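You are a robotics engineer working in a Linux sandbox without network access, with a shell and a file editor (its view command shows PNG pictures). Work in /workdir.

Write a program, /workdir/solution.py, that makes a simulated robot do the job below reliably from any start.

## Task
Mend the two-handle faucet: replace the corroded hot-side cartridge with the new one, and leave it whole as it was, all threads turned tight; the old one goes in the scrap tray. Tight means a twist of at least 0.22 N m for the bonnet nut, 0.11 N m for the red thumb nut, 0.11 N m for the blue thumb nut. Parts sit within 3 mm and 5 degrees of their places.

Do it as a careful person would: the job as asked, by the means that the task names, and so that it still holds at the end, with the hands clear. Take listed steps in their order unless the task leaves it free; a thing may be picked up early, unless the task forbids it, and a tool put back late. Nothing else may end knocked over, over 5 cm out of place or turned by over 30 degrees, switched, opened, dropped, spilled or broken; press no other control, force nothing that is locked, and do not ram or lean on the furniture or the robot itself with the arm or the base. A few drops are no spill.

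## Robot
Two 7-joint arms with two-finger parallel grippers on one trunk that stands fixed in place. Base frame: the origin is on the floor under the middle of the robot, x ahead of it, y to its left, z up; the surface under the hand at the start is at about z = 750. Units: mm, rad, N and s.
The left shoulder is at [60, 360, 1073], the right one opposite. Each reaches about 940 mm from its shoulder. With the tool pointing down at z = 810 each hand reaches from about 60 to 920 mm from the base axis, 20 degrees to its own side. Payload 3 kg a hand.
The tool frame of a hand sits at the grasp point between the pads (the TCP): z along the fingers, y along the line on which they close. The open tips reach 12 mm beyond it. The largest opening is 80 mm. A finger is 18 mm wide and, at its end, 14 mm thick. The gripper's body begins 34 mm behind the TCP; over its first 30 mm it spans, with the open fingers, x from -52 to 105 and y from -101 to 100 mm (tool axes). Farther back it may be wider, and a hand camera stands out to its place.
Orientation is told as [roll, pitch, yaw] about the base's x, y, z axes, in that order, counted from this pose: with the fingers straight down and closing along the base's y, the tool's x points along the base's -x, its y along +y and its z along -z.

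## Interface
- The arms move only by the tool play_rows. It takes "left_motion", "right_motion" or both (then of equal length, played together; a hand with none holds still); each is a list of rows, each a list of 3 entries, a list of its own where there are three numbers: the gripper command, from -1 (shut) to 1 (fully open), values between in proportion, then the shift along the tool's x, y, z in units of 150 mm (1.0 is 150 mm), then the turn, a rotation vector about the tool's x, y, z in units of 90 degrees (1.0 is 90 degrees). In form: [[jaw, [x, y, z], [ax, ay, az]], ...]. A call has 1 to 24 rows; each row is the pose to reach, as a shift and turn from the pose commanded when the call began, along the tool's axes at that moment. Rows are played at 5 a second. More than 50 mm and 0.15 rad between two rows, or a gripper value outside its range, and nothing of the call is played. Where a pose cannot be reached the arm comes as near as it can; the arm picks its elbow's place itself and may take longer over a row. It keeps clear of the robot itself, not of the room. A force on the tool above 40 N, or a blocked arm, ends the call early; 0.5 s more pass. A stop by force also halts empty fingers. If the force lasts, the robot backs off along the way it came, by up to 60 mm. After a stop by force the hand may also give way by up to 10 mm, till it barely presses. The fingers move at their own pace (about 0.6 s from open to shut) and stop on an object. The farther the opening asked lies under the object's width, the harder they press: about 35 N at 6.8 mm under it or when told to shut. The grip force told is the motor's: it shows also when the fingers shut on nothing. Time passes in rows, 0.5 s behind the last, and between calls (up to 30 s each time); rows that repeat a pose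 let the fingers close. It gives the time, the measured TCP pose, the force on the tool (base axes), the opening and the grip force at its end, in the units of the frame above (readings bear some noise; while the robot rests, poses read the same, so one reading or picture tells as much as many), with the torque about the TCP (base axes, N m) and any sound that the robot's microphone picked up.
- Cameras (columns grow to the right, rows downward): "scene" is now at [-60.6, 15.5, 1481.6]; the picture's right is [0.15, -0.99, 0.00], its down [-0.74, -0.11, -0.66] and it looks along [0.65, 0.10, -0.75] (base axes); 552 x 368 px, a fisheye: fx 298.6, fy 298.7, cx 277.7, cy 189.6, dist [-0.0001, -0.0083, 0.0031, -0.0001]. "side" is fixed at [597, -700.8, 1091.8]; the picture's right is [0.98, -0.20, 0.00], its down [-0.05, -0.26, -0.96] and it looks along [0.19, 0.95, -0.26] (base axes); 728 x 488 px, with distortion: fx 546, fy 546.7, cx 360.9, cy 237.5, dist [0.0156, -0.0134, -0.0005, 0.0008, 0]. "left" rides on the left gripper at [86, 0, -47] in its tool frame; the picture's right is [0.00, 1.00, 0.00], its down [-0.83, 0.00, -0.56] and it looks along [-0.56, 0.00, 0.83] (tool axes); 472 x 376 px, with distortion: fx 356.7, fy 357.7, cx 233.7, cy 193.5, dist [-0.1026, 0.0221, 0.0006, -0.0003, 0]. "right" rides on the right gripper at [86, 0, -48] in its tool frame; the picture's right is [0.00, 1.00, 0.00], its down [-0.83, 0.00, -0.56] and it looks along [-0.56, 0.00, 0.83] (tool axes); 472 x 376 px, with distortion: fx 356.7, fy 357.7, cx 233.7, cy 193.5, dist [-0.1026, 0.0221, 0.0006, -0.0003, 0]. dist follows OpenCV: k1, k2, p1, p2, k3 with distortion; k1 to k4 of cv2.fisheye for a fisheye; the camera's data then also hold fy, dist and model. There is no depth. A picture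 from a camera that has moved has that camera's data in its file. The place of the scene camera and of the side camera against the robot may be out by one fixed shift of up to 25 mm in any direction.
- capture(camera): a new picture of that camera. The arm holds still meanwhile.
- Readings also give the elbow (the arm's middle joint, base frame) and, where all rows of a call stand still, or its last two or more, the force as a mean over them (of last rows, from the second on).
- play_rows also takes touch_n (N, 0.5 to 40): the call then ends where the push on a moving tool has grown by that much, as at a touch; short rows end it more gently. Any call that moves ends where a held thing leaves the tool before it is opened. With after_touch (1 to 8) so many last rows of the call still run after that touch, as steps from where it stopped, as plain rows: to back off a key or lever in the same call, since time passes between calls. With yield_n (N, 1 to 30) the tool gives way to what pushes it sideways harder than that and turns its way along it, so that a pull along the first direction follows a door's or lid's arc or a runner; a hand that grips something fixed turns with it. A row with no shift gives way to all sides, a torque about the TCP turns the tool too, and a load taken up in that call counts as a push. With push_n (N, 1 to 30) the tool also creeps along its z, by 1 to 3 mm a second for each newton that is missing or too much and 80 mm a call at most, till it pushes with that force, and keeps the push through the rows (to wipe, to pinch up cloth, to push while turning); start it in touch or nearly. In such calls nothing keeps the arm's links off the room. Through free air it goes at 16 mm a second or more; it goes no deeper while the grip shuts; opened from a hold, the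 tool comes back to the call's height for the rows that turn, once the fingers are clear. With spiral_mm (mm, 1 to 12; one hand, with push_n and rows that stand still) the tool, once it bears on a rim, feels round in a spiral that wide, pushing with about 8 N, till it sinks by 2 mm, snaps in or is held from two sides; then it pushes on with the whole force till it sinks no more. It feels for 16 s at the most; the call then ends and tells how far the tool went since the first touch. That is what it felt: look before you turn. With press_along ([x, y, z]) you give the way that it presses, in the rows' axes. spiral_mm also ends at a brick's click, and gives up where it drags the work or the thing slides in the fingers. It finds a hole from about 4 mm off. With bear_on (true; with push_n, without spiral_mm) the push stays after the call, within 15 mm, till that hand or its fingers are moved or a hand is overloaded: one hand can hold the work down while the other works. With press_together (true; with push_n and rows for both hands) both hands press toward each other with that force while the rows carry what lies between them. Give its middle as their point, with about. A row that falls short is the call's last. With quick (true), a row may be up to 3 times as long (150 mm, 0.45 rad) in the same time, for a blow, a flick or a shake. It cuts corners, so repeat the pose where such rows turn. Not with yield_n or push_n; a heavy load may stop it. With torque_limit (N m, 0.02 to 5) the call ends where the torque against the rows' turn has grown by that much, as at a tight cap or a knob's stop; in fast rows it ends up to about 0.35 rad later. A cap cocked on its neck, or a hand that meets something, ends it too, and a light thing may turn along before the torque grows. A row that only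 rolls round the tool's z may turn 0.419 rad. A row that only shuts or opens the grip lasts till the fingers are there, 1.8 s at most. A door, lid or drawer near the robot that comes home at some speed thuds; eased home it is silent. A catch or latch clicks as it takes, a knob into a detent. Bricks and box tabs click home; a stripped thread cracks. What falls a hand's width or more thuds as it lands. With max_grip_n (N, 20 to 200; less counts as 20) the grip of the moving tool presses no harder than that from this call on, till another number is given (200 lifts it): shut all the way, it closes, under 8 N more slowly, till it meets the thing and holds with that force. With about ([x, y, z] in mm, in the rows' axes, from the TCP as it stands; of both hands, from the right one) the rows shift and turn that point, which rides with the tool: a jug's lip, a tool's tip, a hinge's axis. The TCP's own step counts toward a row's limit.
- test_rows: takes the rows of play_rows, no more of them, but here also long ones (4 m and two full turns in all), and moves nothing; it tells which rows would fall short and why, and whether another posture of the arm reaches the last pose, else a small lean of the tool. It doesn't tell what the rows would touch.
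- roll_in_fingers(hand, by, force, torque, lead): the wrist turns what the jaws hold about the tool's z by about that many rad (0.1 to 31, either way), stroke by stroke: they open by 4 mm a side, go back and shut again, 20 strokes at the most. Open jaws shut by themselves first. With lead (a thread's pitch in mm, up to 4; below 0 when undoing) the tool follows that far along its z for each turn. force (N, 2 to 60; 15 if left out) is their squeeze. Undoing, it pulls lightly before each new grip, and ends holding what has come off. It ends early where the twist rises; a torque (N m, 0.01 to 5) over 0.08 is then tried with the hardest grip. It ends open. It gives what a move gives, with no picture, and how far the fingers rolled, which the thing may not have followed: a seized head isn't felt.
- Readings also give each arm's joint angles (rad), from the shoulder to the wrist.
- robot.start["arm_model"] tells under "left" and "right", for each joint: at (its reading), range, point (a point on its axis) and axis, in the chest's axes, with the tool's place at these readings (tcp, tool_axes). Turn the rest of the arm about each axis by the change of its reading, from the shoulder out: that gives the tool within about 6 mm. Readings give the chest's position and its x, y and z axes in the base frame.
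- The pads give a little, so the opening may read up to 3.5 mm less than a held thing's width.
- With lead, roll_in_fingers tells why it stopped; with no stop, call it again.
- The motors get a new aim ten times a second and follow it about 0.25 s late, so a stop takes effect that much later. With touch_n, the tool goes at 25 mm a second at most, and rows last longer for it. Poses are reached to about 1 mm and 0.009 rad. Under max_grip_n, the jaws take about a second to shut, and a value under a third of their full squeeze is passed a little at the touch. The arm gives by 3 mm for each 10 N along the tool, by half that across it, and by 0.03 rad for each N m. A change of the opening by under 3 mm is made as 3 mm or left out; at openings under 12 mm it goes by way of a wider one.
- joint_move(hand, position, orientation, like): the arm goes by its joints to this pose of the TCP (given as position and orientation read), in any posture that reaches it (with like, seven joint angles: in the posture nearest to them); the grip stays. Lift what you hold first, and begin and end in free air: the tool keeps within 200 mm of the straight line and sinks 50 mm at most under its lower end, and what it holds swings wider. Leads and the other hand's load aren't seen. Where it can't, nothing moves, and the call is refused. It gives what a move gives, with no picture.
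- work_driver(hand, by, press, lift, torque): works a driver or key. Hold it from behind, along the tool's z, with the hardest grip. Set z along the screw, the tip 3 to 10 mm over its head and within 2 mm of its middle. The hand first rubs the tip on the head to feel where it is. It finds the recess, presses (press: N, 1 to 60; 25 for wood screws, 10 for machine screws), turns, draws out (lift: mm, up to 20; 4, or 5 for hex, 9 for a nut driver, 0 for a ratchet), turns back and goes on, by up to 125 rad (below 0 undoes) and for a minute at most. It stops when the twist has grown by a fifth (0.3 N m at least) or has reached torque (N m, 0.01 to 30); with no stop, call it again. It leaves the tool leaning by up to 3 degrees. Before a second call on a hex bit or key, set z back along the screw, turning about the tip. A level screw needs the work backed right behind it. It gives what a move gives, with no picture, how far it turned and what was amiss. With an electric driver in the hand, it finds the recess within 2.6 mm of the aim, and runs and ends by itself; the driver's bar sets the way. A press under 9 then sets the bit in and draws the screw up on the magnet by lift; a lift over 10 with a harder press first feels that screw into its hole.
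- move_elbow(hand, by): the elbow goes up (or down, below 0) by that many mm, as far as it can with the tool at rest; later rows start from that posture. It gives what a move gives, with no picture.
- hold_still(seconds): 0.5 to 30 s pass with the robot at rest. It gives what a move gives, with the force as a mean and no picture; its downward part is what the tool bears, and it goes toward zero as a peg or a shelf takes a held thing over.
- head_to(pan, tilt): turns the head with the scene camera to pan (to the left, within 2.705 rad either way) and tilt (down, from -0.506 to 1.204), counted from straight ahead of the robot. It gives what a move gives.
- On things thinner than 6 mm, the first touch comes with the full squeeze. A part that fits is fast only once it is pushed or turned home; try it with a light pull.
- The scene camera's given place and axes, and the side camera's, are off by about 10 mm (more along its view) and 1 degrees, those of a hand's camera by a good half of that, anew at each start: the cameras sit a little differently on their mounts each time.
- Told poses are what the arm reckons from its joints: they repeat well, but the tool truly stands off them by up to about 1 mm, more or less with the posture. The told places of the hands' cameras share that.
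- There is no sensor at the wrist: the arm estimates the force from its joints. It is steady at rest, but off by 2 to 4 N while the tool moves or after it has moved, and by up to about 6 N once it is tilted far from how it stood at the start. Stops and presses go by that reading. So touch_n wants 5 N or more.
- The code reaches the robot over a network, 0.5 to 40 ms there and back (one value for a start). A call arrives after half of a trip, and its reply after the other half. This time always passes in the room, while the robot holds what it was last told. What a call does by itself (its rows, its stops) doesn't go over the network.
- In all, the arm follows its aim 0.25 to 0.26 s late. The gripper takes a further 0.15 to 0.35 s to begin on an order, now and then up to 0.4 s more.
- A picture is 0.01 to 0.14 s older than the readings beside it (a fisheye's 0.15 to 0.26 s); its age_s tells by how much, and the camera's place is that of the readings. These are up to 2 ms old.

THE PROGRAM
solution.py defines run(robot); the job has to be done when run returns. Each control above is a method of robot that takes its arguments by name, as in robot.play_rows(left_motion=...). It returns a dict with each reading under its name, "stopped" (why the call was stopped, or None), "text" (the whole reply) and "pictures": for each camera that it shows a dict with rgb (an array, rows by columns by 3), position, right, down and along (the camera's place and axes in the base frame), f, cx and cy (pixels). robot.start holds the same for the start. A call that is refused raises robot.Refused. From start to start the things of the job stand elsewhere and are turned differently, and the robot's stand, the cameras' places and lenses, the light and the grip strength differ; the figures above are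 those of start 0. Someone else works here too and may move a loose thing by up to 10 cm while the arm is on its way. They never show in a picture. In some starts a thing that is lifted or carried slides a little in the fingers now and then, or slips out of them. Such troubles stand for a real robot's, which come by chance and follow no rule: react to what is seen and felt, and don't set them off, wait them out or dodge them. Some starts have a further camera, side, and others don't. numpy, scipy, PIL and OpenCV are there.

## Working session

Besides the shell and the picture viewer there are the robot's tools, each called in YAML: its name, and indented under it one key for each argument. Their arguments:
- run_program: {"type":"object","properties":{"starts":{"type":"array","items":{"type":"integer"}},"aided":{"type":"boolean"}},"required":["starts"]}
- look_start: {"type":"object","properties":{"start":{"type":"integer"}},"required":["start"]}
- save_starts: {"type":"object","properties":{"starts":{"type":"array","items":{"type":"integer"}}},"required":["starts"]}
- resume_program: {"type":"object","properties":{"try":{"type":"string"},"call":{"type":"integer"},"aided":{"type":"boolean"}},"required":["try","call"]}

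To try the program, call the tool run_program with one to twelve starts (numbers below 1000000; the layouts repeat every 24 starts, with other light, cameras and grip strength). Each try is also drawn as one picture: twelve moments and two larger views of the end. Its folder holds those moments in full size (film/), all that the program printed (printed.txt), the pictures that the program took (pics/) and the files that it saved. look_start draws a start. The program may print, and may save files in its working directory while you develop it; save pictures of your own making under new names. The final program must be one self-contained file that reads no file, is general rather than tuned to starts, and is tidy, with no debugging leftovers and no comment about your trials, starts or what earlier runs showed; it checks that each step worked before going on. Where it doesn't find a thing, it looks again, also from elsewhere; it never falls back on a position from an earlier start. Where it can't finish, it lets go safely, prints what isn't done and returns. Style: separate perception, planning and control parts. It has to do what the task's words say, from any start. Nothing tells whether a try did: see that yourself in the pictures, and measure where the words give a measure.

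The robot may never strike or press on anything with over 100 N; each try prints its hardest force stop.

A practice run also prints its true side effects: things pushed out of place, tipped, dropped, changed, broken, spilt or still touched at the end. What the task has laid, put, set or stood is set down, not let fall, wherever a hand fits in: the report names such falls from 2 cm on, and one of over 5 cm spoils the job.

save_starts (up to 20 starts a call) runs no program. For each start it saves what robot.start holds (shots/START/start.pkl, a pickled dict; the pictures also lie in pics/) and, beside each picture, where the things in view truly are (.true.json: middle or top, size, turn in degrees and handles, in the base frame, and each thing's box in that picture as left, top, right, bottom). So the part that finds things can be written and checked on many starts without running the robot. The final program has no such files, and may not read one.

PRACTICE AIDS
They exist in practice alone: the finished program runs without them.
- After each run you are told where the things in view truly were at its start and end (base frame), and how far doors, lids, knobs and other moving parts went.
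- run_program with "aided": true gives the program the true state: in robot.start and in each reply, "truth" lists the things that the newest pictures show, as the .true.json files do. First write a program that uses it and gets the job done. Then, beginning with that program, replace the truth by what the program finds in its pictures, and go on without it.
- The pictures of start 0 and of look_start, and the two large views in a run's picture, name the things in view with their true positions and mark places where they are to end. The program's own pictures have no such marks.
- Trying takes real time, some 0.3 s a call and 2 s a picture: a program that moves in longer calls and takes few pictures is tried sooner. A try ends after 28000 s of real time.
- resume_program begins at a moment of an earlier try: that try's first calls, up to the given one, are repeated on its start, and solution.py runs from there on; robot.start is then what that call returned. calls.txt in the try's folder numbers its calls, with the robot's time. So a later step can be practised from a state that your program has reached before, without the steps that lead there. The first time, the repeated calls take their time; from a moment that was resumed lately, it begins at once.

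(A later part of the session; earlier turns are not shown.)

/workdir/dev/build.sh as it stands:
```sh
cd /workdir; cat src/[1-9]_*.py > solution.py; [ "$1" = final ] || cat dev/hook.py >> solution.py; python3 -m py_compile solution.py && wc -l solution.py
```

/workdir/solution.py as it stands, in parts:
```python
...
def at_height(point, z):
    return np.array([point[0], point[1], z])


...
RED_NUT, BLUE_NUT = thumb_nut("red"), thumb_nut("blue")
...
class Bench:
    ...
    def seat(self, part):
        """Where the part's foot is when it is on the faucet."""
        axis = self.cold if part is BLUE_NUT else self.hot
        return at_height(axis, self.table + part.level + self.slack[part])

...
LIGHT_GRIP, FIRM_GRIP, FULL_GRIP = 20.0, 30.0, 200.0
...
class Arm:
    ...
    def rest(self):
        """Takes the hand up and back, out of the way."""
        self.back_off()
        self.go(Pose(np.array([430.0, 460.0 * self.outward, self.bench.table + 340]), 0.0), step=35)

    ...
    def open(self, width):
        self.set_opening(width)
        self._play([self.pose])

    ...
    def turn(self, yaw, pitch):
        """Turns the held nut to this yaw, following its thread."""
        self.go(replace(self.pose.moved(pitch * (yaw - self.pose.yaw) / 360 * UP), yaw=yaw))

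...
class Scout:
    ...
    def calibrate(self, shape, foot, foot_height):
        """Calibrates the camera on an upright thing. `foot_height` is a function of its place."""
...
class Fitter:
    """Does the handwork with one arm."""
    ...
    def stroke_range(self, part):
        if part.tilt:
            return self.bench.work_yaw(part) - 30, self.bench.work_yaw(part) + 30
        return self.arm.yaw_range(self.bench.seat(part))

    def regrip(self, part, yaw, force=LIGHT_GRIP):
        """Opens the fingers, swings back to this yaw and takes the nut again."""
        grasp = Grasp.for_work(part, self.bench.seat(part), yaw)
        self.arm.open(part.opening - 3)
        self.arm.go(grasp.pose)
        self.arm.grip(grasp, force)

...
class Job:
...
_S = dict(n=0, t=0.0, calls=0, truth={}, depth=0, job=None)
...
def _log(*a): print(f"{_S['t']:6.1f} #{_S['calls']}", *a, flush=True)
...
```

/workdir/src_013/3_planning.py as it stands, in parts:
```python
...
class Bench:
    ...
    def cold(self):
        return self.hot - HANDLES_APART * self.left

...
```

run_program:
  starts: [143,141,140,145,136,139]
  aided: true

```text
start 143: the program ran to its end; ended at 416 s after 262 calls; force stops 0; side effects: none; picture: runs/035_start143/film.png
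truly, at the start (base frame, mm): two-handle faucet middle [730.0, 10.0, 816.0], turned -90.0 degrees; new cartridge middle [768.0, 264.0, 790.0], turned -8.0 degrees; trim cover middle [773.0, 112.0, 818.0], turned -90.0 degrees; faucet handle middle [773.0, 112.0, 852.0], turned -90.0 degrees; trim cover middle [773.0, -92.0, 818.0], turned -90.0 degrees; faucet handle middle [773.0, -92.0, 852.0], turned -90.0 degrees; red thumb nut middle [773.0, 112.0, 874.0], turned -90.0 degrees; blue thumb nut middle [773.0, -92.0, 874.0], turned -90.0 degrees; scrap tray inside top [740.0, -230.0, 754.0], turned -90.0 degrees; scrap tray middle [740.0, -230.0, 761.0], turned -90.0 degrees; spares dish middle [768.0, 264.0, 757.0], turned -98.0 degrees
truly, at the end (base frame, mm): two-handle faucet middle [728.0, 10.0, 816.0], turned -90.0 degrees; new cartridge middle [768.0, 264.0, 790.0], turned -8.0 degrees; trim cover middle [770.0, 112.0, 818.0], turned -90.0 degrees; faucet handle middle [770.0, 112.0, 852.0], turned -90.0 degrees; trim cover middle [770.0, -91.0, 818.0], turned -90.0 degrees; faucet handle middle [771.0, -91.0, 852.0], turned -90.0 degrees; red thumb nut middle [771.0, 112.0, 874.0], turned 143.0 degrees; blue thumb nut middle [771.0, -91.0, 874.0], turned -98.0 degrees; scrap tray inside top [740.0, -230.0, 754.0], turned -90.0 degrees
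truly, parts that move: brown carton back bottom flap turns from 90 (shut) to 0 (open) degrees: 0 at the start, 0 to 0 on the way, 0 at the end; brown carton front bottom flap turns from 90 (shut) to 0 (open) degrees: 0 at the start, 0 to 0 on the way, 0 at the end; brown carton left bottom flap turns from 90 (shut) to 0 (open) degrees: 0 at the start, 0 to 0 on the way, 0 at the end

start 141: the program ran to its end; ended at 400 s after 259 calls; force stops 0; side effects: none; picture: runs/035_start141/film.png
truly, at the start (base frame, mm): two-handle faucet middle [730.0, 10.0, 816.0], turned -90.0 degrees; new cartridge middle [765.0, 255.0, 790.0], turned -12.0 degrees; trim cover middle [773.0, 112.0, 818.0], turned -90.0 degrees; faucet handle middle [773.0, 112.0, 852.0], turned -90.0 degrees; trim cover middle [773.0, -92.0, 818.0], turned -90.0 degrees; faucet handle middle [773.0, -92.0, 852.0], turned -90.0 degrees; red thumb nut middle [773.0, 112.0, 874.0], turned -90.0 degrees; blue thumb nut middle [773.0, -92.0, 874.0], turned -90.0 degrees; scrap tray inside top [740.0, -230.0, 754.0], turned -90.0 degrees; spares dish middle [765.0, 255.0, 757.0], turned -102.0 degrees; scrap tray middle [740.0, -230.0, 761.0], turned -90.0 degrees
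truly, at the end (base frame, mm): two-handle faucet middle [731.0, 9.0, 816.0], turned -90.0 degrees; new cartridge middle [765.0, 255.0, 790.0], turned -12.0 degrees; trim cover middle [773.0, 111.0, 818.0], turned -90.0 degrees; faucet handle middle [773.0, 111.0, 852.0], turned -89.0 degrees; trim cover middle [774.0, -92.0, 818.0], turned -90.0 degrees; faucet handle middle [775.0, -92.0, 852.0], turned -90.0 degrees; red thumb nut middle [773.0, 111.0, 874.0], turned 158.0 degrees; blue thumb nut middle [775.0, -92.0, 874.0], turned -97.0 degrees; scrap tray inside top [740.0, -230.0, 754.0], turned -90.0 degrees
truly, parts that move: brown carton back bottom flap turns from 90 (shut) to 0 (open) degrees: 0 at the start, 0 to 0 on the way, 0 at the end; brown carton front bottom flap turns from 90 (shut) to 0 (open) degrees: 0 at the start, 0 to 0 on the way, 0 at the end; brown carton left bottom flap turns from 90 (shut) to 0 (open) degrees: 0 at the start, 0 to 0 on the way, 0 at the end

start 140: the program ran to its end; ended at 416 s after 265 calls; force stops 0; side effects: none; picture: runs/035_start140/film.png
truly, at the start (base frame, mm): two-handle faucet middle [730.0, 60.0, 816.0], turned -90.0 degrees; new cartridge middle [770.0, 306.0, 790.0], turned -8.0 degrees; trim cover middle [773.0, 162.0, 818.0], turned -90.0 degrees; faucet handle middle [773.0, 162.0, 852.0], turned -90.0 degrees; trim cover middle [773.0, -42.0, 818.0], turned -90.0 degrees; faucet handle middle [773.0, -42.0, 852.0], turned -90.0 degrees; red thumb nut middle [773.0, 162.0, 874.0], turned -90.0 degrees; blue thumb nut middle [773.0, -42.0, 874.0], turned -90.0 degrees; scrap tray inside top [740.0, -180.0, 754.0], turned -90.0 degrees; scrap tray middle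 [740.0, -180.0, 761.0], turned -90.0 degrees; spares dish middle [770.0, 306.0, 757.0], turned -98.0 degrees
truly, at the end (base frame, mm): two-handle faucet middle [731.0, 61.0, 816.0], turned -90.0 degrees; new cartridge middle [770.0, 306.0, 790.0], turned -8.0 degrees; trim cover middle [774.0, 162.0, 818.0], turned -90.0 degrees; faucet handle middle [773.0, 163.0, 852.0], turned -90.0 degrees; trim cover middle [774.0, -41.0, 818.0], turned -90.0 degrees; faucet handle middle [773.0, -41.0, 852.0], turned -90.0 degrees; red thumb nut middle [774.0, 162.0, 874.0], turned 69.0 degrees; blue thumb nut middle [773.0, -41.0, 874.0], turned -105.0 degrees; scrap tray inside top [740.0, -180.0, 754.0], turned -90.0 degrees
truly, parts that move: brown carton back bottom flap turns from 90 (shut) to 0 (open) degrees: 0 at the start, 0 to 0 on the way, 0 at the end; brown carton front bottom flap turns from 90 (shut) to 0 (open) degrees: 0 at the start, 0 to 0 on the way, 0 at the end; brown carton left bottom flap turns from 90 (shut) to 0 (open) degrees: 0 at the start, 0 to 0 on the way, 0 at the end

start 145: the program ran to its end; ended at 407 s after 270 calls; force stops 0; side effects: none; picture: runs/035_start145/film.png
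truly, at the start (base frame, mm): two-handle faucet middle [730.0, 60.0, 816.0], turned -90.0 degrees; new cartridge middle [746.0, 286.0, 790.0], turned -5.0 degrees; trim cover middle [773.0, 162.0, 818.0], turned -90.0 degrees; faucet handle middle [773.0, 162.0, 852.0], turned -90.0 degrees; trim cover middle [773.0, -42.0, 818.0], turned -90.0 degrees; faucet handle middle [773.0, -42.0, 852.0], turned -90.0 degrees; red thumb nut middle [773.0, 162.0, 874.0], turned -90.0 degrees; blue thumb nut middle [773.0, -42.0, 874.0], turned -90.0 degrees; scrap tray inside top [740.0, -180.0, 754.0], turned -90.0 degrees; spares dish middle [746.0, 286.0, 757.0], turned -95.0 degrees; scrap tray middle [740.0, -180.0, 761.0], turned -90.0 degrees
truly, at the end (base frame, mm): two-handle faucet middle [730.0, 57.0, 816.0], turned -91.0 degrees; new cartridge middle [746.0, 286.0, 790.0], turned -5.0 degrees; trim cover middle [773.0, 158.0, 818.0], turned -91.0 degrees; faucet handle middle [773.0, 159.0, 852.0], turned -91.0 degrees; trim cover middle [770.0, -44.0, 818.0], turned -91.0 degrees; faucet handle middle [771.0, -45.0, 852.0], turned -91.0 degrees; red thumb nut middle [773.0, 159.0, 874.0], turned 157.0 degrees; blue thumb nut middle [771.0, -45.0, 874.0], turned -110.0 degrees; scrap tray inside top [740.0, -180.0, 754.0], turned -90.0 degrees
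truly, parts that move: brown carton back bottom flap turns from 90 (shut) to 0 (open) degrees: 0 at the start, 0 to 0 on the way, 0 at the end; brown carton front bottom flap turns from 90 (shut) to 0 (open) degrees: 0 at the start, 0 to 0 on the way, 0 at the end; brown carton left bottom flap turns from 90 (shut) to 0 (open) degrees: 0 at the start, 0 to 0 on the way, 0 at the end

start 136: the program ran to its end; ended at 427 s after 274 calls; force stops 0; side effects: none; picture: runs/035_start136/film.png
truly, at the start (base frame, mm): two-handle faucet middle [730.0, 60.0, 816.0], turned -90.0 degrees; new cartridge middle [751.0, 283.0, 790.0], turned -3.0 degrees; trim cover middle [773.0, 162.0, 818.0], turned -90.0 degrees; faucet handle middle [773.0, 162.0, 852.0], turned -90.0 degrees; trim cover middle [773.0, -42.0, 818.0], turned -90.0 degrees; faucet handle middle [773.0, -42.0, 852.0], turned -90.0 degrees; red thumb nut middle [773.0, 162.0, 874.0], turned -90.0 degrees; blue thumb nut middle [773.0, -42.0, 874.0], turned -90.0 degrees; scrap tray inside top [740.0, -180.0, 754.0], turned -90.0 degrees; scrap tray middle [740.0, -180.0, 761.0], turned -90.0 degrees
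truly, at the end (base frame, mm): two-handle faucet middle [728.0, 59.0, 816.0], turned -91.0 degrees; new cartridge middle [751.0, 283.0, 790.0], turned -3.0 degrees; trim cover middle [771.0, 160.0, 818.0], turned -91.0 degrees; faucet handle middle [772.0, 160.0, 852.0], turned -89.0 degrees; trim cover middle [769.0, -43.0, 818.0], turned -91.0 degrees; faucet handle middle [769.0, -43.0, 852.0], turned -91.0 degrees; red thumb nut middle [772.0, 160.0, 874.0], turned 156.0 degrees; blue thumb nut middle [769.0, -43.0, 874.0], turned -104.0 degrees; scrap tray inside top [740.0, -180.0, 754.0], turned -90.0 degrees
truly, parts that move: brown carton back bottom flap turns from 90 (shut) to 0 (open) degrees: 0 at the start, 0 to 0 on the way, 0 at the end; brown carton front bottom flap turns from 90 (shut) to 0 (open) degrees: 0 at the start, 0 to 0 on the way, 0 at the end; brown carton left bottom flap turns from 90 (shut) to 0 (open) degrees: 0 at the start, 0 to 0 on the way, 0 at the end

start 139: the program ran to its end; ended at 403 s after 259 calls; force stops 0; side effects: none; picture: runs/035_start139/film.png
truly, at the start (base frame, mm): two-handle faucet middle [730.0, 10.0, 816.0], turned -90.0 degrees; new cartridge middle [756.0, 235.0, 790.0], turned 3.0 degrees; trim cover middle [773.0, 112.0, 818.0], turned -90.0 degrees; faucet handle middle [773.0, 112.0, 852.0], turned -90.0 degrees; trim cover middle [773.0, -92.0, 818.0], turned -90.0 degrees; faucet handle middle [773.0, -92.0, 852.0], turned -90.0 degrees; red thumb nut middle [773.0, 112.0, 874.0], turned -90.0 degrees; blue thumb nut middle [773.0, -92.0, 874.0], turned -90.0 degrees; scrap tray inside top [740.0, -230.0, 754.0], turned -90.0 degrees; spares dish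 middle [756.0, 235.0, 757.0], turned -87.0 degrees
truly, at the end (base frame, mm): two-handle faucet middle [732.0, 9.0, 816.0], turned -89.0 degrees; new cartridge middle [756.0, 235.0, 790.0], turned 3.0 degrees; trim cover middle [774.0, 111.0, 818.0], turned -89.0 degrees; faucet handle middle [773.0, 111.0, 852.0], turned -92.0 degrees; trim cover middle [776.0, -92.0, 818.0], turned -89.0 degrees; faucet handle middle [776.0, -92.0, 852.0], turned -89.0 degrees; red thumb nut middle [774.0, 111.0, 874.0], turned 158.0 degrees; blue thumb nut middle [776.0, -92.0, 874.0], turned -97.0 degrees; scrap tray inside top [740.0, -230.0, 754.0], turned -90.0 degrees
truly, parts that move: brown carton back bottom flap turns from 90 (shut) to 0 (open) degrees: 0 at the start, 0 to 0 on the way, 0 at the end; brown carton right bottom flap turns from 90 (shut) to 0 (open) degrees: -0 at the start, -0 to -0 on the way, -0 at the end; brown carton front bottom flap turns from 90 (shut) to 0 (open) degrees: 0 at the start, 0 to 0 on the way, 0 at the end; brown carton left bottom flap turns from 90 (shut) to 0 (open) degrees: 0 at the start, 0 to 0 on the way, 0 at the end
```

```bash
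cd /workdir && bash dev/build.sh final; for s in 143 141 140 145 136 139; do echo "== $s"; grep -h "ASKEW\|find_turn\|GRIP\|ROLL\|roll_in\|While\|  X \|Trace" runs/035_start$s/printed.txt | cut -c1-210; done; grep -n -A45 "STEP fit the red" runs/035_start140/printed.txt | cut -c1-170
```

```text
1697 solution.py
== 143
 107.8 #74    find_turn L handle -> -90.17 
 141.1 #101 ASKEW 8
 158.2 #114    find_turn L handle -> -82.04 
 168.3 #124    find_turn L handle -> -90.32 
 260.0 #202 GRIP 24.3 [('two-hand', -90.0), ('red thum', 144.0)]
 275.2 #206    ! roll_in_fingers fingers rolled: 0.035 strokes: 2 stopped: the twist at the wrist rose to the torque asked for
 275.2 #206 ROLL red thumb nut 0.11 [('two-hand', -90.0), ('red thum', 148.0)]
 290.2 #210    ! roll_in_fingers fingers rolled: 0.279 strokes: 2 stopped: the twist at the wrist rose to the torque asked for
 290.2 #210 ROLL red thumb nut 0.14 [('two-hand', -90.0), ('red thum', 144.0)]
 304.7 #214    ! roll_in_fingers fingers rolled: 0.035 strokes: 2 stopped: the twist at the wrist rose to the torque asked for
 304.7 #214 ROLL red thumb nut 0.17 [('two-hand', -90.0), ('red thum', 147.0)]
 319.4 #218    ! roll_in_fingers fingers rolled: 0.297 strokes: 2 stopped: the twist at the wrist rose to the torque asked for
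 319.4 #218 ROLL red thumb nut 0.2 [('two-hand', -90.0), ('red thum', 143.0)]
 350.9 #243 GRIP 23.2 [('two-hand', -90.0), ('blue thu', -100.0)]
 366.0 #247    ! roll_in_fingers fingers rolled: 0.0 strokes: 2 stopped: the twist at the wrist rose to the torque asked for
 366.0 #247 ROLL blue thumb nut 0.11 [('two-hand', -90.0), ('blue thu', -100.0)]
 380.8 #251    ! roll_in_fingers fingers rolled: 0.017 strokes: 2 stopped: the twist at the wrist rose to the torque asked for
 380.8 #251 ROLL blue thumb nut 0.14 [('two-hand', -90.0), ('blue thu', -93.0)]
 395.5 #255    ! roll_in_fingers fingers rolled: 0.035 strokes: 2 stopped: the twist at the wrist rose to the torque asked for
 395.5 #255 ROLL blue thumb nut 0.17 [('two-hand', -90.0), ('blue thu', -94.0)]
 410.7 #259    ! roll_in_fingers fingers rolled: 0.297 strokes: 2 stopped: the twist at the wrist rose to the torque asked for
 410.7 #259 ROLL blue thumb nut 0.2 [('two-hand', -90.0), ('blue thu', -98.0)]
== 141
 103.3 #74    find_turn L handle -> -90.11 
 136.5 #101 ASKEW -6
 152.6 #113    find_turn L handle -> -96.67 
 162.1 #123    find_turn L handle -> -89.77 
 248.1 #199 GRIP 28.6 [('two-hand', -90.0), ('red thum', 158.0)]
 263.0 #203    ! roll_in_fingers fingers rolled: 0.0 strokes: 2 stopped: the twist at the wrist rose to the torque asked for
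 263.0 #203 ROLL red thumb nut 0.11 [('two-hand', -90.0), ('red thum', 158.0)]
 277.2 #207    ! roll_in_fingers fingers rolled: 0.017 strokes: 2 stopped: the twist at the wrist rose to the torque asked for
 277.2 #207 ROLL red thumb nut 0.14 [('two-hand', -90.0), ('red thum', 157.0)]
 291.9 #211    ! roll_in_fingers fingers rolled: 0.035 strokes: 2 stopped: the twist at the wrist rose to the torque asked for
 291.9 #211 ROLL red thumb nut 0.17 [('two-hand', -90.0), ('red thum', 157.0)]
 306.2 #215    ! roll_in_fingers fingers rolled: 0.035 strokes: 2 stopped: the twist at the wrist rose to the torque asked for
 306.2 #215 ROLL red thumb nut 0.2 [('two-hand', -90.0), ('red thum', 157.0)]
 336.4 #240 GRIP 26.9 [('two-hand', -90.0), ('blue thu', -100.0)]
 351.8 #244    ! roll_in_fingers fingers rolled: 0.017 strokes: 2 stopped: the twist at the wrist rose to the torque asked for
 351.8 #244 ROLL blue thumb nut 0.11 [('two-hand', -90.0), ('blue thu', -93.0)]
 365.8 #248    ! roll_in_fingers fingers rolled: 0.035 strokes: 2 stopped: the twist at the wrist rose to the torque asked for
 365.8 #248 ROLL blue thumb nut 0.14 [('two-hand', -90.0), ('blue thu', -89.0)]
 379.9 #252    ! roll_in_fingers fingers rolled: 0.035 strokes: 2 stopped: the twist at the wrist rose to the torque asked for
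 379.9 #252 ROLL blue thumb nut 0.17 [('two-hand', -90.0), ('blue thu', -95.0)]
 394.8 #256    ! roll_in_fingers fingers rolled: 0.035 strokes: 2 stopped: the twist at the wrist rose to the torque asked for
 394.8 #256 ROLL blue thumb nut 0.2 [('two-hand', -90.0), ('blue thu', -97.0)]
== 140
 115.4 #80    find_turn L handle -> -89.87 
 146.2 #107 ASKEW 16
 161.7 #119    find_turn L handle -> -74.36 
 171.7 #129    find_turn L handle -> -89.46 
 262.9 #205 GRIP 23.9 [('two-hand', -90.0), ('red thum', 68.0)]
 278.0 #209    ! roll_in_fingers fingers rolled: 0.0 strokes: 2 stopped: the twist at the wrist rose to the torque asked for
 278.0 #209 ROLL red thumb nut 0.11 [('two-hand', -90.0), ('red thum', 69.0)]
 292.8 #213    ! roll_in_fingers fingers rolled: 0.0 strokes: 2 stopped: the twist at the wrist rose to the torque asked for
 292.8 #213 ROLL red thumb nut 0.14 [('two-hand', -90.0), ('red thum', 69.0)]
 307.7 #217    ! roll_in_fingers fingers rolled: 0.017 strokes: 2 stopped: the twist at the wrist rose to the torque asked for
 307.7 #217 ROLL red thumb nut 0.17 [('two-hand', -90.0), ('red thum', 69.0)]
 321.7 #221    ! roll_in_fingers fingers rolled: 0.017 strokes: 2 stopped: the twist at the wrist rose to the torque asked for
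 321.7 #221 ROLL red thumb nut 0.2 [('two-hand', -90.0), ('red thum', 69.0)]
 353.6 #246 GRIP 21.6 [('two-hand', -90.0), ('blue thu', -104.0)]
 368.1 #250    ! roll_in_fingers fingers rolled: 0.0 strokes: 2 stopped: the twist at the wrist rose to the torque asked for
 368.1 #250 ROLL blue thumb nut 0.11 [('two-hand', -90.0), ('blue thu', -104.0)]
 382.2 #254    ! roll_in_fingers fingers rolled: 0.0 strokes: 2 stopped: the twist at the wrist rose to the torque asked for
 382.2 #254 ROLL blue thumb nut 0.14 [('two-hand', -90.0), ('blue thu', -105.0)]
 396.0 #258    ! roll_in_fingers fingers rolled: 0.017 strokes: 2 stopped: the twist at the wrist rose to the torque asked for
 396.0 #258 ROLL blue thumb nut 0.17 [('two-hand', -90.0), ('blue thu', -105.0)]
 409.7 #262    ! roll_in_fingers fingers rolled: 0.017 strokes: 2 stopped: the twist at the wrist rose to the torque asked for
 409.7 #262 ROLL blue thumb nut 0.2 [('two-hand', -90.0), ('blue thu', -105.0)]
== 145
 103.5 #74    find_turn L handle -> -90.48 
 135.9 #101 ASKEW -6
 151.3 #113    find_turn L handle -> -96.57 
 160.8 #123    find_turn L handle -> -88.97 
 249.3 #199 GRIP 31.2 [('two-hand', -90.0), ('red thum', 156.0)]
 264.0 #203    ! roll_in_fingers fingers rolled: 0.0 strokes: 2 stopped: the twist at the wrist rose to the torque asked for
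 264.0 #203 ROLL red thumb nut 0.11 [('two-hand', -90.0), ('red thum', 158.0)]
 277.6 #207    ! roll_in_fingers fingers rolled: 0.017 strokes: 2 stopped: the twist at the wrist rose to the torque asked for
 277.6 #207 ROLL red thumb nut 0.14 [('two-hand', -90.0), ('red thum', 158.0)]
 291.3 #211    ! roll_in_fingers fingers rolled: 0.017 strokes: 2 stopped: the twist at the wrist rose to the torque asked for
 291.3 #211 ROLL red thumb nut 0.17 [('two-hand', -90.0), ('red thum', 158.0)]
 304.9 #215    ! roll_in_fingers fingers rolled: 0.017 strokes: 2 stopped: the twist at the wrist rose to the torque asked for
 304.9 #215 ROLL red thumb nut 0.2 [('two-hand', -90.0), ('red thum', 158.0)]
 344.5 #251 GRIP 29.0 [('two-hand', -89.0), ('blue thu', -108.0)]
 359.6 #255    ! roll_in_fingers fingers rolled: 0.0 strokes: 2 stopped: the twist at the wrist rose to the torque asked for
 359.6 #255 ROLL blue thumb nut 0.11 [('two-hand', -89.0), ('blue thu', -108.0)]
 373.2 #259    ! roll_in_fingers fingers rolled: 0.0 strokes: 2 stopped: the twist at the wrist rose to the torque asked for
 373.2 #259 ROLL blue thumb nut 0.14 [('two-hand', -90.0), ('blue thu', -109.0)]
 386.8 #263    ! roll_in_fingers fingers rolled: 0.0 strokes: 2 stopped: the twist at the wrist rose to the torque asked for
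 386.8 #263 ROLL blue thumb nut 0.17 [('two-hand', -90.0), ('blue thu', -109.0)]
 400.4 #267    ! roll_in_fingers fingers rolled: 0.0 strokes: 2 stopped: the twist at the wrist rose to the torque asked for
 400.4 #267 ROLL blue thumb nut 0.2 [('two-hand', -91.0), ('blue thu', -110.0)]
== 136
 111.2 #76    find_turn L handle -> -90.20 
 142.4 #103 ASKEW 16
 158.0 #115    find_turn L handle -> -74.96 
 168.5 #125    find_turn L handle -> -89.90 
 271.6 #214 GRIP 25.4 [('two-hand', -90.0), ('red thum', 157.0)]
 286.5 #218    ! roll_in_fingers fingers rolled: 0.0 strokes: 2 stopped: the twist at the wrist rose to the torque asked for
 286.5 #218 ROLL red thumb nut 0.11 [('two-hand', -90.0), ('red thum', 157.0)]
 300.5 #222    ! roll_in_fingers fingers rolled: 0.017 strokes: 2 stopped: the twist at the wrist rose to the torque asked for
 300.5 #222 ROLL red thumb nut 0.14 [('two-hand', -90.0), ('red thum', 157.0)]
 314.9 #226    ! roll_in_fingers fingers rolled: 0.035 strokes: 2 stopped: the twist at the wrist rose to the torque asked for
 314.9 #226 ROLL red thumb nut 0.17 [('two-hand', -90.0), ('red thum', 157.0)]
 329.3 #230    ! roll_in_fingers fingers rolled: 0.035 strokes: 2 stopped: the twist at the wrist rose to the torque asked for
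 329.3 #230 ROLL red thumb nut 0.2 [('two-hand', -90.0), ('red thum', 157.0)]
 360.0 #255 GRIP 24.6 [('two-hand', -91.0), ('blue thu', -103.0)]
 375.3 #259    ! roll_in_fingers fingers rolled: 0.0 strokes: 2 stopped: the twist at the wrist rose to the torque asked for
 375.3 #259 ROLL blue thumb nut 0.11 [('two-hand', -91.0), ('blue thu', -103.0)]
 389.3 #263    ! roll_in_fingers fingers rolled: 0.017 strokes: 2 stopped: the twist at the wrist rose to the torque asked for
 389.3 #263 ROLL blue thumb nut 0.14 [('two-hand', -91.0), ('blue thu', -103.0)]
 403.9 #267    ! roll_in_fingers fingers rolled: 0.017 strokes: 2 stopped: the twist at the wrist rose to the torque asked for
 403.9 #267 ROLL blue thumb nut 0.17 [('two-hand', -91.0), ('blue thu', -103.0)]
 421.0 #271    ! roll_in_fingers fingers rolled: 0.768 strokes: 2 stopped: the twist at the wrist rose to the torque asked for
 421.0 #271 ROLL blue thumb nut 0.2 [('two-hand', -91.0), ('blue thu', -104.0)]
== 139
 103.5 #74    find_turn L handle -> -91.82 
 136.4 #101 ASKEW 16
 152.2 #113    find_turn L handle -> -74.27 
 162.5 #123    find_turn L handle -> -93.86 
 248.5 #199 GRIP 28.4 [('two-hand', -90.0), ('red thum', 158.0)]
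 263.5 #203    ! roll_in_fingers fingers rolled: 0.0 strokes: 2 stopped: the twist at the wrist rose to the torque asked for
 263.5 #203 ROLL red thumb nut 0.11 [('two-hand', -90.0), ('red thum', 158.0)]
 277.7 #207    ! roll_in_fingers fingers rolled: 0.0 strokes: 2 stopped: the twist at the wrist rose to the torque asked for
 277.7 #207 ROLL red thumb nut 0.14 [('two-hand', -90.0), ('red thum', 158.0)]
 291.7 #211    ! roll_in_fingers fingers rolled: 0.035 strokes: 2 stopped: the twist at the wrist rose to the torque asked for
 291.7 #211 ROLL red thumb nut 0.17 [('two-hand', -90.0), ('red thum', 157.0)]
 305.8 #215    ! roll_in_fingers fingers rolled: 0.017 strokes: 2 stopped: the twist at the wrist rose to the torque asked for
 305.8 #215 ROLL red thumb nut 0.2 [('two-hand', -90.0), ('red thum', 157.0)]
 337.5 #240 GRIP 26.4 [('two-hand', -89.0), ('blue thu', -101.0)]
 352.9 #244    ! roll_in_fingers fingers rolled: 0.017 strokes: 2 stopped: the twist at the wrist rose to the torque asked for
 352.9 #244 ROLL blue thumb nut 0.11 [('two-hand', -89.0), ('blue thu', -96.0)]
 367.3 #248    ! roll_in_fingers fingers rolled: 0.017 strokes: 2 stopped: the twist at the wrist rose to the torque asked for
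 367.3 #248 ROLL blue thumb nut 0.14 [('two-hand', -89.0), ('blue thu', -90.0)]
 381.5 #252    ! roll_in_fingers fingers rolled: 0.035 strokes: 2 stopped: the twist at the wrist rose to the torque asked for
 381.5 #252 ROLL blue thumb nut 0.17 [('two-hand', -89.0), ('blue thu', -91.0)]
 396.8 #256    ! roll_in_fingers fingers rolled: 0.297 strokes: 2 stopped: the twist at the wrist rose to the torque asked for
 396.8 #256 ROLL blue thumb nut 0.2 [('two-hand', -89.0), ('blue thu', -97.0)]
78: 171.7 #129 STEP fit the red thumb nut rt=417
79- 174.5 #131    best_match  S2white [773.4 162.3 839. ] 8 -> ([773.9 162.9 839. ],0.82) p25
80- 177.3 #134    best_match  S1red [640.4 200.2 750. ] 15 -> ([640.3 200.6 750. ],0.88) p26
81- 179.7 #137    best_match  S1red [640.3 200.6 750. ] 6 -> ([640.6 200.8 750. ],0.92) p27
82- 183.8 #139    sink L 750.00 -> 0.00 pt=[640.8 200.6 750. ] e=[ 0.2 -0.2  0. ] gap=36.7 F=[-0.4  0.8  0.5]
83- 185.3 #140    close_on L G(red thumb nut,P[640.6 200.8 750. ]y-0t0,w21/36) -> None pt=[640.6 200.6 750. ] e=[ 0.2 -0.2 -0.1] gap=21.1 F=[-0.7  0.8  0.6] off=[ 0.2  0.
84- 188.7 #141    T red thumb(773,162,904 y90 t0)
85- 190.9 #142    T red thumb(773,162,886 y91 t0)
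86- 192.5 #143    sink L 869.00 -> 0.00 pt=[773.5 162.5 869. ] e=[-0.3 -0.4 -0. ] gap=21.1 F=[-1.5  0.1  0.2]
87- 192.5 #143    T red thumb(773,162,877 y91 t0)
88- 192.5 #143    insert L red thumb nut 74.51 -> None pt=[773.5 162.5 869. ] e=[-0.3 -0.4 -0. ] gap=21.1 F=[-1.5  0.1  0.2] off=[ 0.2  0.  15.9]
89- 201.3 #152    stroke L -195.44 1.00 -> True pt=[772.6 162.2 868.2] e=[-1.2 -0.6  0.6] gap=20.7 F=[-3.5 -2.4  0.1]
90- 201.3 #152    T faucet ha(773,162,852 y-89 t4) red thumb(773,162,877 y-179 t0)
91- 214.6 #163    stroke L -195.44 1.00 -> True pt=[772.7 162.3 867.3] e=[-1.2 -0.5  0.1] gap=20.7 F=[-9.1  1.3  0.5]
92- 214.6 #163    T red thumb(773,162,876 y-89 t0)
93- 228.3 #174    stroke L -195.44 1.00 -> True pt=[772.6 162.3 866.7] e=[-1.2 -0.5  0.3] gap=20.7 F=[-3.7 -1.8  0.4]
94- 228.3 #174    T red thumb(773,162,875 y1 t0)
95- 241.3 #185    stroke L -195.44 1.00 -> True pt=[772.9 162.3 866.1] e=[-0.8  0.1  0.2] gap=21.1 F=[-5.7 -0.5  0.5]
96- 241.3 #185    T faucet ha(773,162,852 y-90 t0) red thumb(774,162,874 y90 t0)
97- 252.9 #195    stroke L -195.44 1.00 -> False pt=[774.3 162.5 866.5] e=[ 0.4 -0.4  0.7] gap=21.4 F=[-2.2  1.4 -0.2]
98- 252.9 #195    T red thumb(774,162,874 y73 t0)
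99- 262.9 #205    stroke L -90.44 0.00 -> False pt=[773.5 163.4 865.9] e=[-0.   0.3  0.5] gap=21.1 F=[-2.1  0.6  1.4]
100- 262.9 #205    T red thumb(774,162,874 y68 t0)
101- 262.9 #205 GRIP 23.9 [('two-hand', -90.0), ('red thum', 68.0)]
102- 278.0 #209    ! roll_in_fingers fingers rolled: 0.0 strokes: 2 stopped: the twist at the wrist rose to the torque asked for
103- 278.0 #209 ROLL red thumb nut 0.11 [('two-hand', -90.0), ('red thum', 69.0)]
104- 292.8 #213    ! roll_in_fingers fingers rolled: 0.0 strokes: 2 stopped: the twist at the wrist rose to the torque asked for
105- 292.8 #213 ROLL red thumb nut 0.14 [('two-hand', -90.0), ('red thum', 69.0)]
106- 307.7 #217    ! roll_in_fingers fingers rolled: 0.017 strokes: 2 stopped: the twist at the wrist rose to the torque asked for
107- 307.7 #217 ROLL red thumb nut 0.17 [('two-hand', -90.0), ('red thum', 69.0)]
108- 321.7 #221    ! roll_in_fingers fingers rolled: 0.017 strokes: 2 stopped: the twist at the wrist rose to the torque asked for
109- 321.7 #221 ROLL red thumb nut 0.2 [('two-hand', -90.0), ('red thum', 69.0)]
110- 323.5 #224    best_match  S1red [773.9 162.9 866. ] 8 -> ([774.  162.9 866. ],0.92) p28
111- 331.1 #230    feel_top L [774.  162.9 866. ] -> 883.05 
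112- 331.1 #230 STEP make sure that the blue thumb nut is tight rt=873
113- 340.1 #233    best_match  S1blue [773.5 -42.  866. ] 8 -> ([772.7 -39.7 866. ],0.94) p29
114- 343.0 #235    sink R 866.00 -> -0.30 pt=[773.3 -40.5 865.7] e=[ 0.6 -0.8 -0.3] gap=35.5 F=[ 1.3 -0.8  0. ]
115- 344.2 #236    close_on R G(blue thumb nut,P[772.7 -39.7 866. ]y99t0,w21/36) 30.00 -> None pt=[772.8 -39.7 866. ] e=[ 0.1  0.  -0.6] gap=21.1 F=[-3.4 -2.8  1.1] off=[
116- 353.6 #246    stroke R 39.20 0.00 -> False pt=[773.2 -39.9 866. ] e=[ 0.4 -0.2 -0.3] gap=20.7 F=[-0.3 -1.3 -0.3]
117- 353.6 #246    T blue thum(773,-41,874 y-104 t0)
118- 353.6 #246 GRIP 21.6 [('two-hand', -90.0), ('blue thu', -104.0)]
119- 368.1 #250    ! roll_in_fingers fingers rolled: 0.0 strokes: 2 stopped: the twist at the wrist rose to the torque asked for
120- 368.1 #250 ROLL blue thumb nut 0.11 [('two-hand', -90.0), ('blue thu', -104.0)]
121- 382.2 #254    ! roll_in_fingers fingers rolled: 0.0 strokes: 2 stopped: the twist at the wrist rose to the torque asked for
122- 382.2 #254 ROLL blue thumb nut 0.14 [('two-hand', -90.0), ('blue thu', -105.0)]
123- 396.0 #258    ! roll_in_fingers fingers rolled: 0.017 strokes: 2 stopped: the twist at the wrist rose to the torque asked for
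```

```bash
cd /workdir && cat > dev/exp8.py <<'E'

# ---- experiment: the nut's angle through grips and slipping strokes ----
def _yaw_of(name):
    T = {t['name'][:6]: t['yaw'] for t in _S['last'].get('truth') or [] if 'yaw' in t}
    return f"{T.get(name[:6], 999) - T.get('two-ha', -90):.0f}"
def _measured(self, part):
    a = self.arm; _S['hush'] = True
    mid = np.mean(self.stroke_range(part))
    _log('FIRST', f"yaw={a.pose.yaw:.0f}", _yaw_of(part.name))
    for phase in (30, 60, 70, 80, 45):
        self.regrip(part, mid + phase, FIRM_GRIP)
        out = [f"grip@{a.pose.yaw:.0f}:{_yaw_of(part.name)}/{a.gap}"]
        for k in range(1, 15):
            a.turn(mid + phase - 7.5 * k, 0.0)
            out.append(f"{_yaw_of(part.name)}/{a.gap}/{_S['last'][a.side + '_finger_force']:.0f}")
        a.open(part.opening - 3)
        _log('SERIES', ' '.join(out), 'open', _yaw_of(part.name))
Fitter.tighten = _measured
_all = Job.steps
def _short(self):
    keep = ('find the faucet', 'find the new', 'make sure')
    return [(n, f) for n, f in _all(self) if n.startswith(keep)]
Job.steps = _short
def _blue(self):
    f = self.right; f.arm.mount = np.zeros(6); b = self.bench
    self.left.arm.rest()
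    b.cold = at_height(f.scout.calibrate(BLUE_NUT.standing, b.seat(BLUE_NUT), lambda _: b.table + BLUE_NUT.level), b.cold[2])
    _old_blue(self)
_old_blue = Job.tighten_blue_nut
Job.tighten_blue_nut = _blue
E
bash dev/build.sh && cat dev/exp8.py >> solution.py && python3 -m py_compile solution.py
```

```text
1783 solution.py
```

run_program:
  starts: [143,141,140,145]
  aided: true

```text
start 143: the program ran to its end; ended at 152 s after 141 calls; force stops 0; side effects: none; picture: runs/036_start143/film.png
truly, at the start (base frame, mm): two-handle faucet middle [730.0, 10.0, 816.0], turned -90.0 degrees; new cartridge middle [768.0, 264.0, 790.0], turned -8.0 degrees; trim cover middle [773.0, 112.0, 818.0], turned -90.0 degrees; faucet handle middle [773.0, 112.0, 852.0], turned -90.0 degrees; trim cover middle [773.0, -92.0, 818.0], turned -90.0 degrees; faucet handle middle [773.0, -92.0, 852.0], turned -90.0 degrees; red thumb nut middle [773.0, 112.0, 874.0], turned -90.0 degrees; blue thumb nut middle [773.0, -92.0, 874.0], turned -90.0 degrees; scrap tray inside top [740.0, -230.0, 754.0], turned -90.0 degrees; scrap tray middle [740.0, -230.0, 761.0], turned -90.0 degrees; spares dish middle [768.0, 264.0, 757.0], turned -98.0 degrees
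truly, at the end (base frame, mm): two-handle faucet middle [731.0, 10.0, 816.0], turned -90.0 degrees; new cartridge middle [768.0, 264.0, 790.0], turned -8.0 degrees; trim cover middle [773.0, 112.0, 818.0], turned -90.0 degrees; faucet handle middle [773.0, 112.0, 852.0], turned -90.0 degrees; trim cover middle [774.0, -92.0, 818.0], turned -90.0 degrees; faucet handle middle [774.0, -92.0, 852.0], turned -91.0 degrees; red thumb nut middle [773.0, 112.0, 874.0], turned -90.0 degrees; blue thumb nut middle [774.0, -92.0, 874.0], turned -108.0 degrees; scrap tray inside top [740.0, -230.0, 754.0], turned -90.0 degrees
truly, parts that move: brown carton back bottom flap turns from 90 (shut) to 0 (open) degrees: 0 at the start, 0 to 0 on the way, 0 at the end

start 141: the program ran to its end; ended at 138 s after 141 calls; force stops 0; side effects: none; picture: runs/036_start141/film.png
truly, at the start (base frame, mm): two-handle faucet middle [730.0, 10.0, 816.0], turned -90.0 degrees; new cartridge middle [765.0, 255.0, 790.0], turned -12.0 degrees; trim cover middle [773.0, 112.0, 818.0], turned -90.0 degrees; faucet handle middle [773.0, 112.0, 852.0], turned -90.0 degrees; trim cover middle [773.0, -92.0, 818.0], turned -90.0 degrees; faucet handle middle [773.0, -92.0, 852.0], turned -90.0 degrees; red thumb nut middle [773.0, 112.0, 874.0], turned -90.0 degrees; blue thumb nut middle [773.0, -92.0, 874.0], turned -90.0 degrees; scrap tray inside top [740.0, -230.0, 754.0], turned -90.0 degrees; spares dish middle [765.0, 255.0, 757.0], turned -102.0 degrees; scrap tray middle [740.0, -230.0, 761.0], turned -90.0 degrees
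truly, at the end (base frame, mm): two-handle faucet middle [730.0, 10.0, 816.0], turned -90.0 degrees; new cartridge middle [765.0, 255.0, 790.0], turned -12.0 degrees; trim cover middle [773.0, 112.0, 818.0], turned -90.0 degrees; faucet handle middle [773.0, 112.0, 852.0], turned -90.0 degrees; trim cover middle [772.0, -92.0, 818.0], turned -90.0 degrees; faucet handle middle [772.0, -92.0, 852.0], turned -92.0 degrees; red thumb nut middle [773.0, 112.0, 874.0], turned -90.0 degrees; blue thumb nut middle [772.0, -92.0, 874.0], turned -111.0 degrees; scrap tray inside top [740.0, -230.0, 754.0], turned -90.0 degrees
truly, parts that move: brown carton back bottom flap turns from 90 (shut) to 0 (open) degrees: 0 at the start, 0 to 0 on the way, 0 at the end

start 140: the program ran to its end; ended at 147 s after 141 calls; force stops 0; side effects: none; picture: runs/036_start140/film.png
truly, at the start (base frame, mm): two-handle faucet middle [730.0, 60.0, 816.0], turned -90.0 degrees; new cartridge middle [770.0, 306.0, 790.0], turned -8.0 degrees; trim cover middle [773.0, 162.0, 818.0], turned -90.0 degrees; faucet handle middle [773.0, 162.0, 852.0], turned -90.0 degrees; trim cover middle [773.0, -42.0, 818.0], turned -90.0 degrees; faucet handle middle [773.0, -42.0, 852.0], turned -90.0 degrees; red thumb nut middle [773.0, 162.0, 874.0], turned -90.0 degrees; blue thumb nut middle [773.0, -42.0, 874.0], turned -90.0 degrees; scrap tray inside top [740.0, -180.0, 754.0], turned -90.0 degrees; scrap tray middle [740.0, -180.0, 761.0], turned -90.0 degrees; spares dish middle [770.0, 306.0, 757.0], turned -98.0 degrees
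truly, at the end (base frame, mm): two-handle faucet middle [730.0, 60.0, 816.0], turned -90.0 degrees; new cartridge middle [770.0, 306.0, 790.0], turned -8.0 degrees; trim cover middle [773.0, 161.0, 818.0], turned -90.0 degrees; faucet handle middle [773.0, 161.0, 852.0], turned -90.0 degrees; trim cover middle [773.0, -42.0, 818.0], turned -90.0 degrees; faucet handle middle [773.0, -42.0, 852.0], turned -92.0 degrees; red thumb nut middle [773.0, 161.0, 874.0], turned -90.0 degrees; blue thumb nut middle [773.0, -42.0, 874.0], turned -110.0 degrees; scrap tray inside top [740.0, -180.0, 754.0], turned -90.0 degrees
truly, parts that move: brown carton back bottom flap turns from 90 (shut) to 0 (open) degrees: 0 at the start, 0 to 0 on the way, 0 at the end

start 145: the program ran to its end; ended at 141 s after 141 calls; force stops 0; side effects: none; picture: runs/036_start145/film.png
truly, at the start (base frame, mm): two-handle faucet middle [730.0, 60.0, 816.0], turned -90.0 degrees; new cartridge middle [746.0, 286.0, 790.0], turned -5.0 degrees; trim cover middle [773.0, 162.0, 818.0], turned -90.0 degrees; faucet handle middle [773.0, 162.0, 852.0], turned -90.0 degrees; trim cover middle [773.0, -42.0, 818.0], turned -90.0 degrees; faucet handle middle [773.0, -42.0, 852.0], turned -90.0 degrees; red thumb nut middle [773.0, 162.0, 874.0], turned -90.0 degrees; blue thumb nut middle [773.0, -42.0, 874.0], turned -90.0 degrees; scrap tray inside top [740.0, -180.0, 754.0], turned -90.0 degrees; spares dish middle [746.0, 286.0, 757.0], turned -95.0 degrees; scrap tray middle [740.0, -180.0, 761.0], turned -90.0 degrees
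truly, at the end (base frame, mm): two-handle faucet middle [730.0, 60.0, 816.0], turned -90.0 degrees; new cartridge middle [746.0, 286.0, 790.0], turned -5.0 degrees; trim cover middle [773.0, 161.0, 818.0], turned -90.0 degrees; faucet handle middle [773.0, 161.0, 852.0], turned -90.0 degrees; trim cover middle [773.0, -42.0, 818.0], turned -90.0 degrees; faucet handle middle [773.0, -42.0, 852.0], turned -92.0 degrees; red thumb nut middle [773.0, 161.0, 874.0], turned -90.0 degrees; blue thumb nut middle [773.0, -42.0, 874.0], turned -114.0 degrees; scrap tray inside top [740.0, -180.0, 754.0], turned -90.0 degrees
truly, parts that move: brown carton back bottom flap turns from 90 (shut) to 0 (open) degrees: 0 at the start, 0 to 0 on the way, 0 at the end
```

```bash
cd /workdir && bash dev/build.sh final; for s in 143 141 140 145; do echo "== $s"; grep -h "FIRST\|SERIES\|While\|  X \|Trace\|Error" runs/036_start$s/printed.txt | cut -c1-330; done
```

```text
1697 solution.py
== 143
  63.6 #48 FIRST yaw=96 0
  81.2 #66 SERIES grip@96:0/21.3 -7/21.3/27 -9/21.3/24 -9/21.3/23 -9/21.0/22 -9/20.6/21 -10/20.6/25 -12/21.0/26 -13/21.3/24 -13/21.3/24 -13/21.0/23 -13/20.6/22 -13/20.6/24 -13/21.0/25 -13/21.3/27 open -13
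  97.2 #84 SERIES grip@126:-13/21.3 -13/21.3/24 -13/21.0/23 -13/20.6/22 -14/20.6/21 -14/21.0/23 -14/21.3/24 -14/21.3/24 -14/21.0/23 -14/20.6/21 -14/20.6/21 -14/21.0/23 -14/21.3/24 -14/21.3/24 -14/21.0/23 open -14
 113.4 #102 SERIES grip@136:-14/20.6 -15/21.0/24 -15/21.3/26 -15/21.3/24 -15/21.0/23 -15/20.6/22 -15/20.6/24 -15/21.0/24 -15/21.3/26 -15/21.3/25 -15/21.0/24 -16/20.6/23 -16/20.6/23 -16/21.0/24 -16/21.3/25 open -16
 131.0 #120 SERIES grip@146:-16/20.6 -16/20.6/24 -16/21.0/26 -16/21.3/27 -16/21.3/24 -16/21.0/22 -16/20.6/21 -17/20.6/21 -17/21.0/26 -17/21.3/26 -17/21.3/23 -17/21.0/23 -17/20.6/22 -17/20.6/24 -17/21.0/25 open -17
 146.8 #138 SERIES grip@111:-17/21.0 -17/21.0/23 -17/20.6/22 -17/20.6/23 -18/21.0/24 -18/21.3/25 -18/21.3/25 -18/21.0/23 -18/20.6/22 -18/20.6/23 -18/21.0/24 -18/21.3/25 -18/21.3/24 -18/21.0/23 -18/20.6/22 open -18
== 141
  60.4 #48 FIRST yaw=96 0
  74.2 #66 SERIES grip@96:0/21.1 -8/21.1/27 -11/21.1/27 -11/21.1/27 -11/20.9/26 -11/20.6/25 -12/20.6/26 -13/20.9/26 -14/21.1/27 -14/21.1/27 -14/20.9/27 -15/20.6/26 -15/20.6/25 -15/20.9/27 -15/21.1/27 open -15
  88.8 #84 SERIES grip@126:-15/21.1 -15/21.1/28 -16/20.9/27 -16/20.6/27 -16/20.6/26 -16/20.6/27 -16/21.1/28 -16/21.1/28 -16/20.9/27 -16/20.6/26 -16/20.6/26 -17/20.6/27 -17/21.1/27 -17/21.1/28 -17/21.1/28 open -17
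 103.2 #102 SERIES grip@136:-17/20.6 -17/20.9/28 -17/21.1/29 -17/21.1/29 -17/20.9/28 -17/20.6/27 -18/20.6/28 -18/20.9/28 -18/21.1/29 -18/21.1/29 -18/20.9/28 -18/20.6/28 -18/20.6/28 -18/20.9/28 -18/21.1/28 open -19
 117.8 #120 SERIES grip@146:-19/20.6 -19/20.6/28 -19/20.6/28 -19/20.9/29 -19/21.1/29 -19/20.9/30 -19/20.6/28 -19/20.6/28 -19/20.9/28 -20/20.9/29 -20/21.1/29 -20/21.1/28 -20/20.6/28 -20/20.6/28 -20/20.6/28 open -20
 132.2 #138 SERIES grip@111:-20/21.1 -20/21.1/27 -20/20.6/26 -20/20.6/26 -20/21.1/27 -20/21.4/28 -20/21.4/28 -20/21.1/27 -20/20.6/26 -21/20.6/26 -21/21.1/28 -21/21.4/28 -21/21.1/28 -21/21.1/27 -21/20.6/25 open -21
== 140
  63.5 #48 FIRST yaw=99 0
  78.6 #66 SERIES grip@99:0/21.1 -7/21.1/24 -12/21.1/25 -12/21.4/25 -12/21.1/25 -12/20.7/23 -12/20.7/23 -12/21.1/24 -13/21.1/26 -13/21.4/26 -13/21.1/25 -13/21.1/24 -13/20.7/23 -14/21.1/24 -14/21.1/25 open -14
  94.0 #84 SERIES grip@129:-14/21.1 -14/21.4/24 -14/21.1/24 -14/21.1/23 -14/20.7/22 -14/20.7/23 -15/21.1/24 -15/21.4/25 -15/21.1/24 -15/21.1/23 -15/20.7/22 -15/20.7/22 -15/21.1/24 -15/21.4/25 -15/21.4/24 open -15
 110.5 #102 SERIES grip@139:-15/20.7 -16/21.1/26 -16/21.4/24 -16/21.4/24 -16/21.1/23 -16/20.7/22 -16/20.7/21 -16/21.1/25 -17/21.1/27 -17/21.4/23 -17/21.1/23 -17/20.7/21 -17/20.7/23 -17/21.1/25 -17/21.1/26 open -17
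 125.9 #120 SERIES grip@149:-17/20.7 -17/20.7/26 -17/20.7/26 -18/21.1/25 -18/21.4/25 -18/21.4/26 -18/21.1/24 -18/20.7/23 -18/20.7/23 -18/21.1/25 -18/21.4/26 -18/21.4/25 -18/21.1/24 -18/20.7/22 -19/20.7/23 open -19
 141.0 #138 SERIES grip@114:-19/21.1 -19/21.1/23 -19/20.7/22 -19/20.7/22 -19/21.1/23 -19/21.4/24 -19/21.4/24 -19/21.1/23 -19/20.7/22 -19/20.7/21 -19/21.1/23 -19/21.4/24 -20/21.4/24 -20/21.1/24 -20/20.7/22 open -20
== 145
  62.3 #48 FIRST yaw=99 0
  76.1 #66 SERIES grip@99:0/21.1 -7/21.1/31 -14/21.1/31 -16/21.1/31 -16/21.1/31 -16/20.7/31 -17/20.7/31 -17/20.7/31 -17/20.7/31 -17/21.1/31 -17/21.1/30 -18/21.1/31 -18/20.7/31 -18/20.7/31 -18/20.7/31 open -18
  92.0 #84 SERIES grip@129:-18/20.7 -18/21.1/31 -18/21.1/31 -18/21.1/31 -18/20.7/31 -19/20.7/32 -19/20.7/31 -19/21.1/31 -19/21.1/31 -19/21.1/30 -19/20.7/31 -19/20.4/31 -20/20.7/31 -20/21.1/31 -20/21.4/31 open -20
 106.3 #102 SERIES grip@139:-20/20.4 -20/20.7/31 -20/21.1/31 -20/21.1/31 -20/21.1/31 -20/20.7/32 -21/20.7/31 -21/20.7/31 -21/21.1/31 -21/21.1/31 -21/21.1/31 -21/20.7/31 -21/20.7/32 -21/20.7/31 -21/21.1/31 open -22
 120.9 #120 SERIES grip@149:-22/21.1 -22/20.7/31 -22/20.4/31 -22/20.7/32 -22/21.1/31 -22/21.4/31 -22/21.1/31 -22/20.7/31 -22/20.4/31 -23/20.7/32 -23/21.1/31 -23/21.4/31 -23/21.1/30 -23/20.7/31 -23/20.4/32 open -23
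 135.1 #138 SERIES grip@114:-23/21.1 -23/21.1/31 -23/20.7/30 -23/20.7/31 -23/20.7/31 -23/21.1/31 -24/21.1/31 -24/21.1/31 -24/20.7/31 -24/20.7/31 -24/20.7/31 -24/21.1/31 -24/21.1/31 -24/21.1/31 -24/20.7/32 open -24
```

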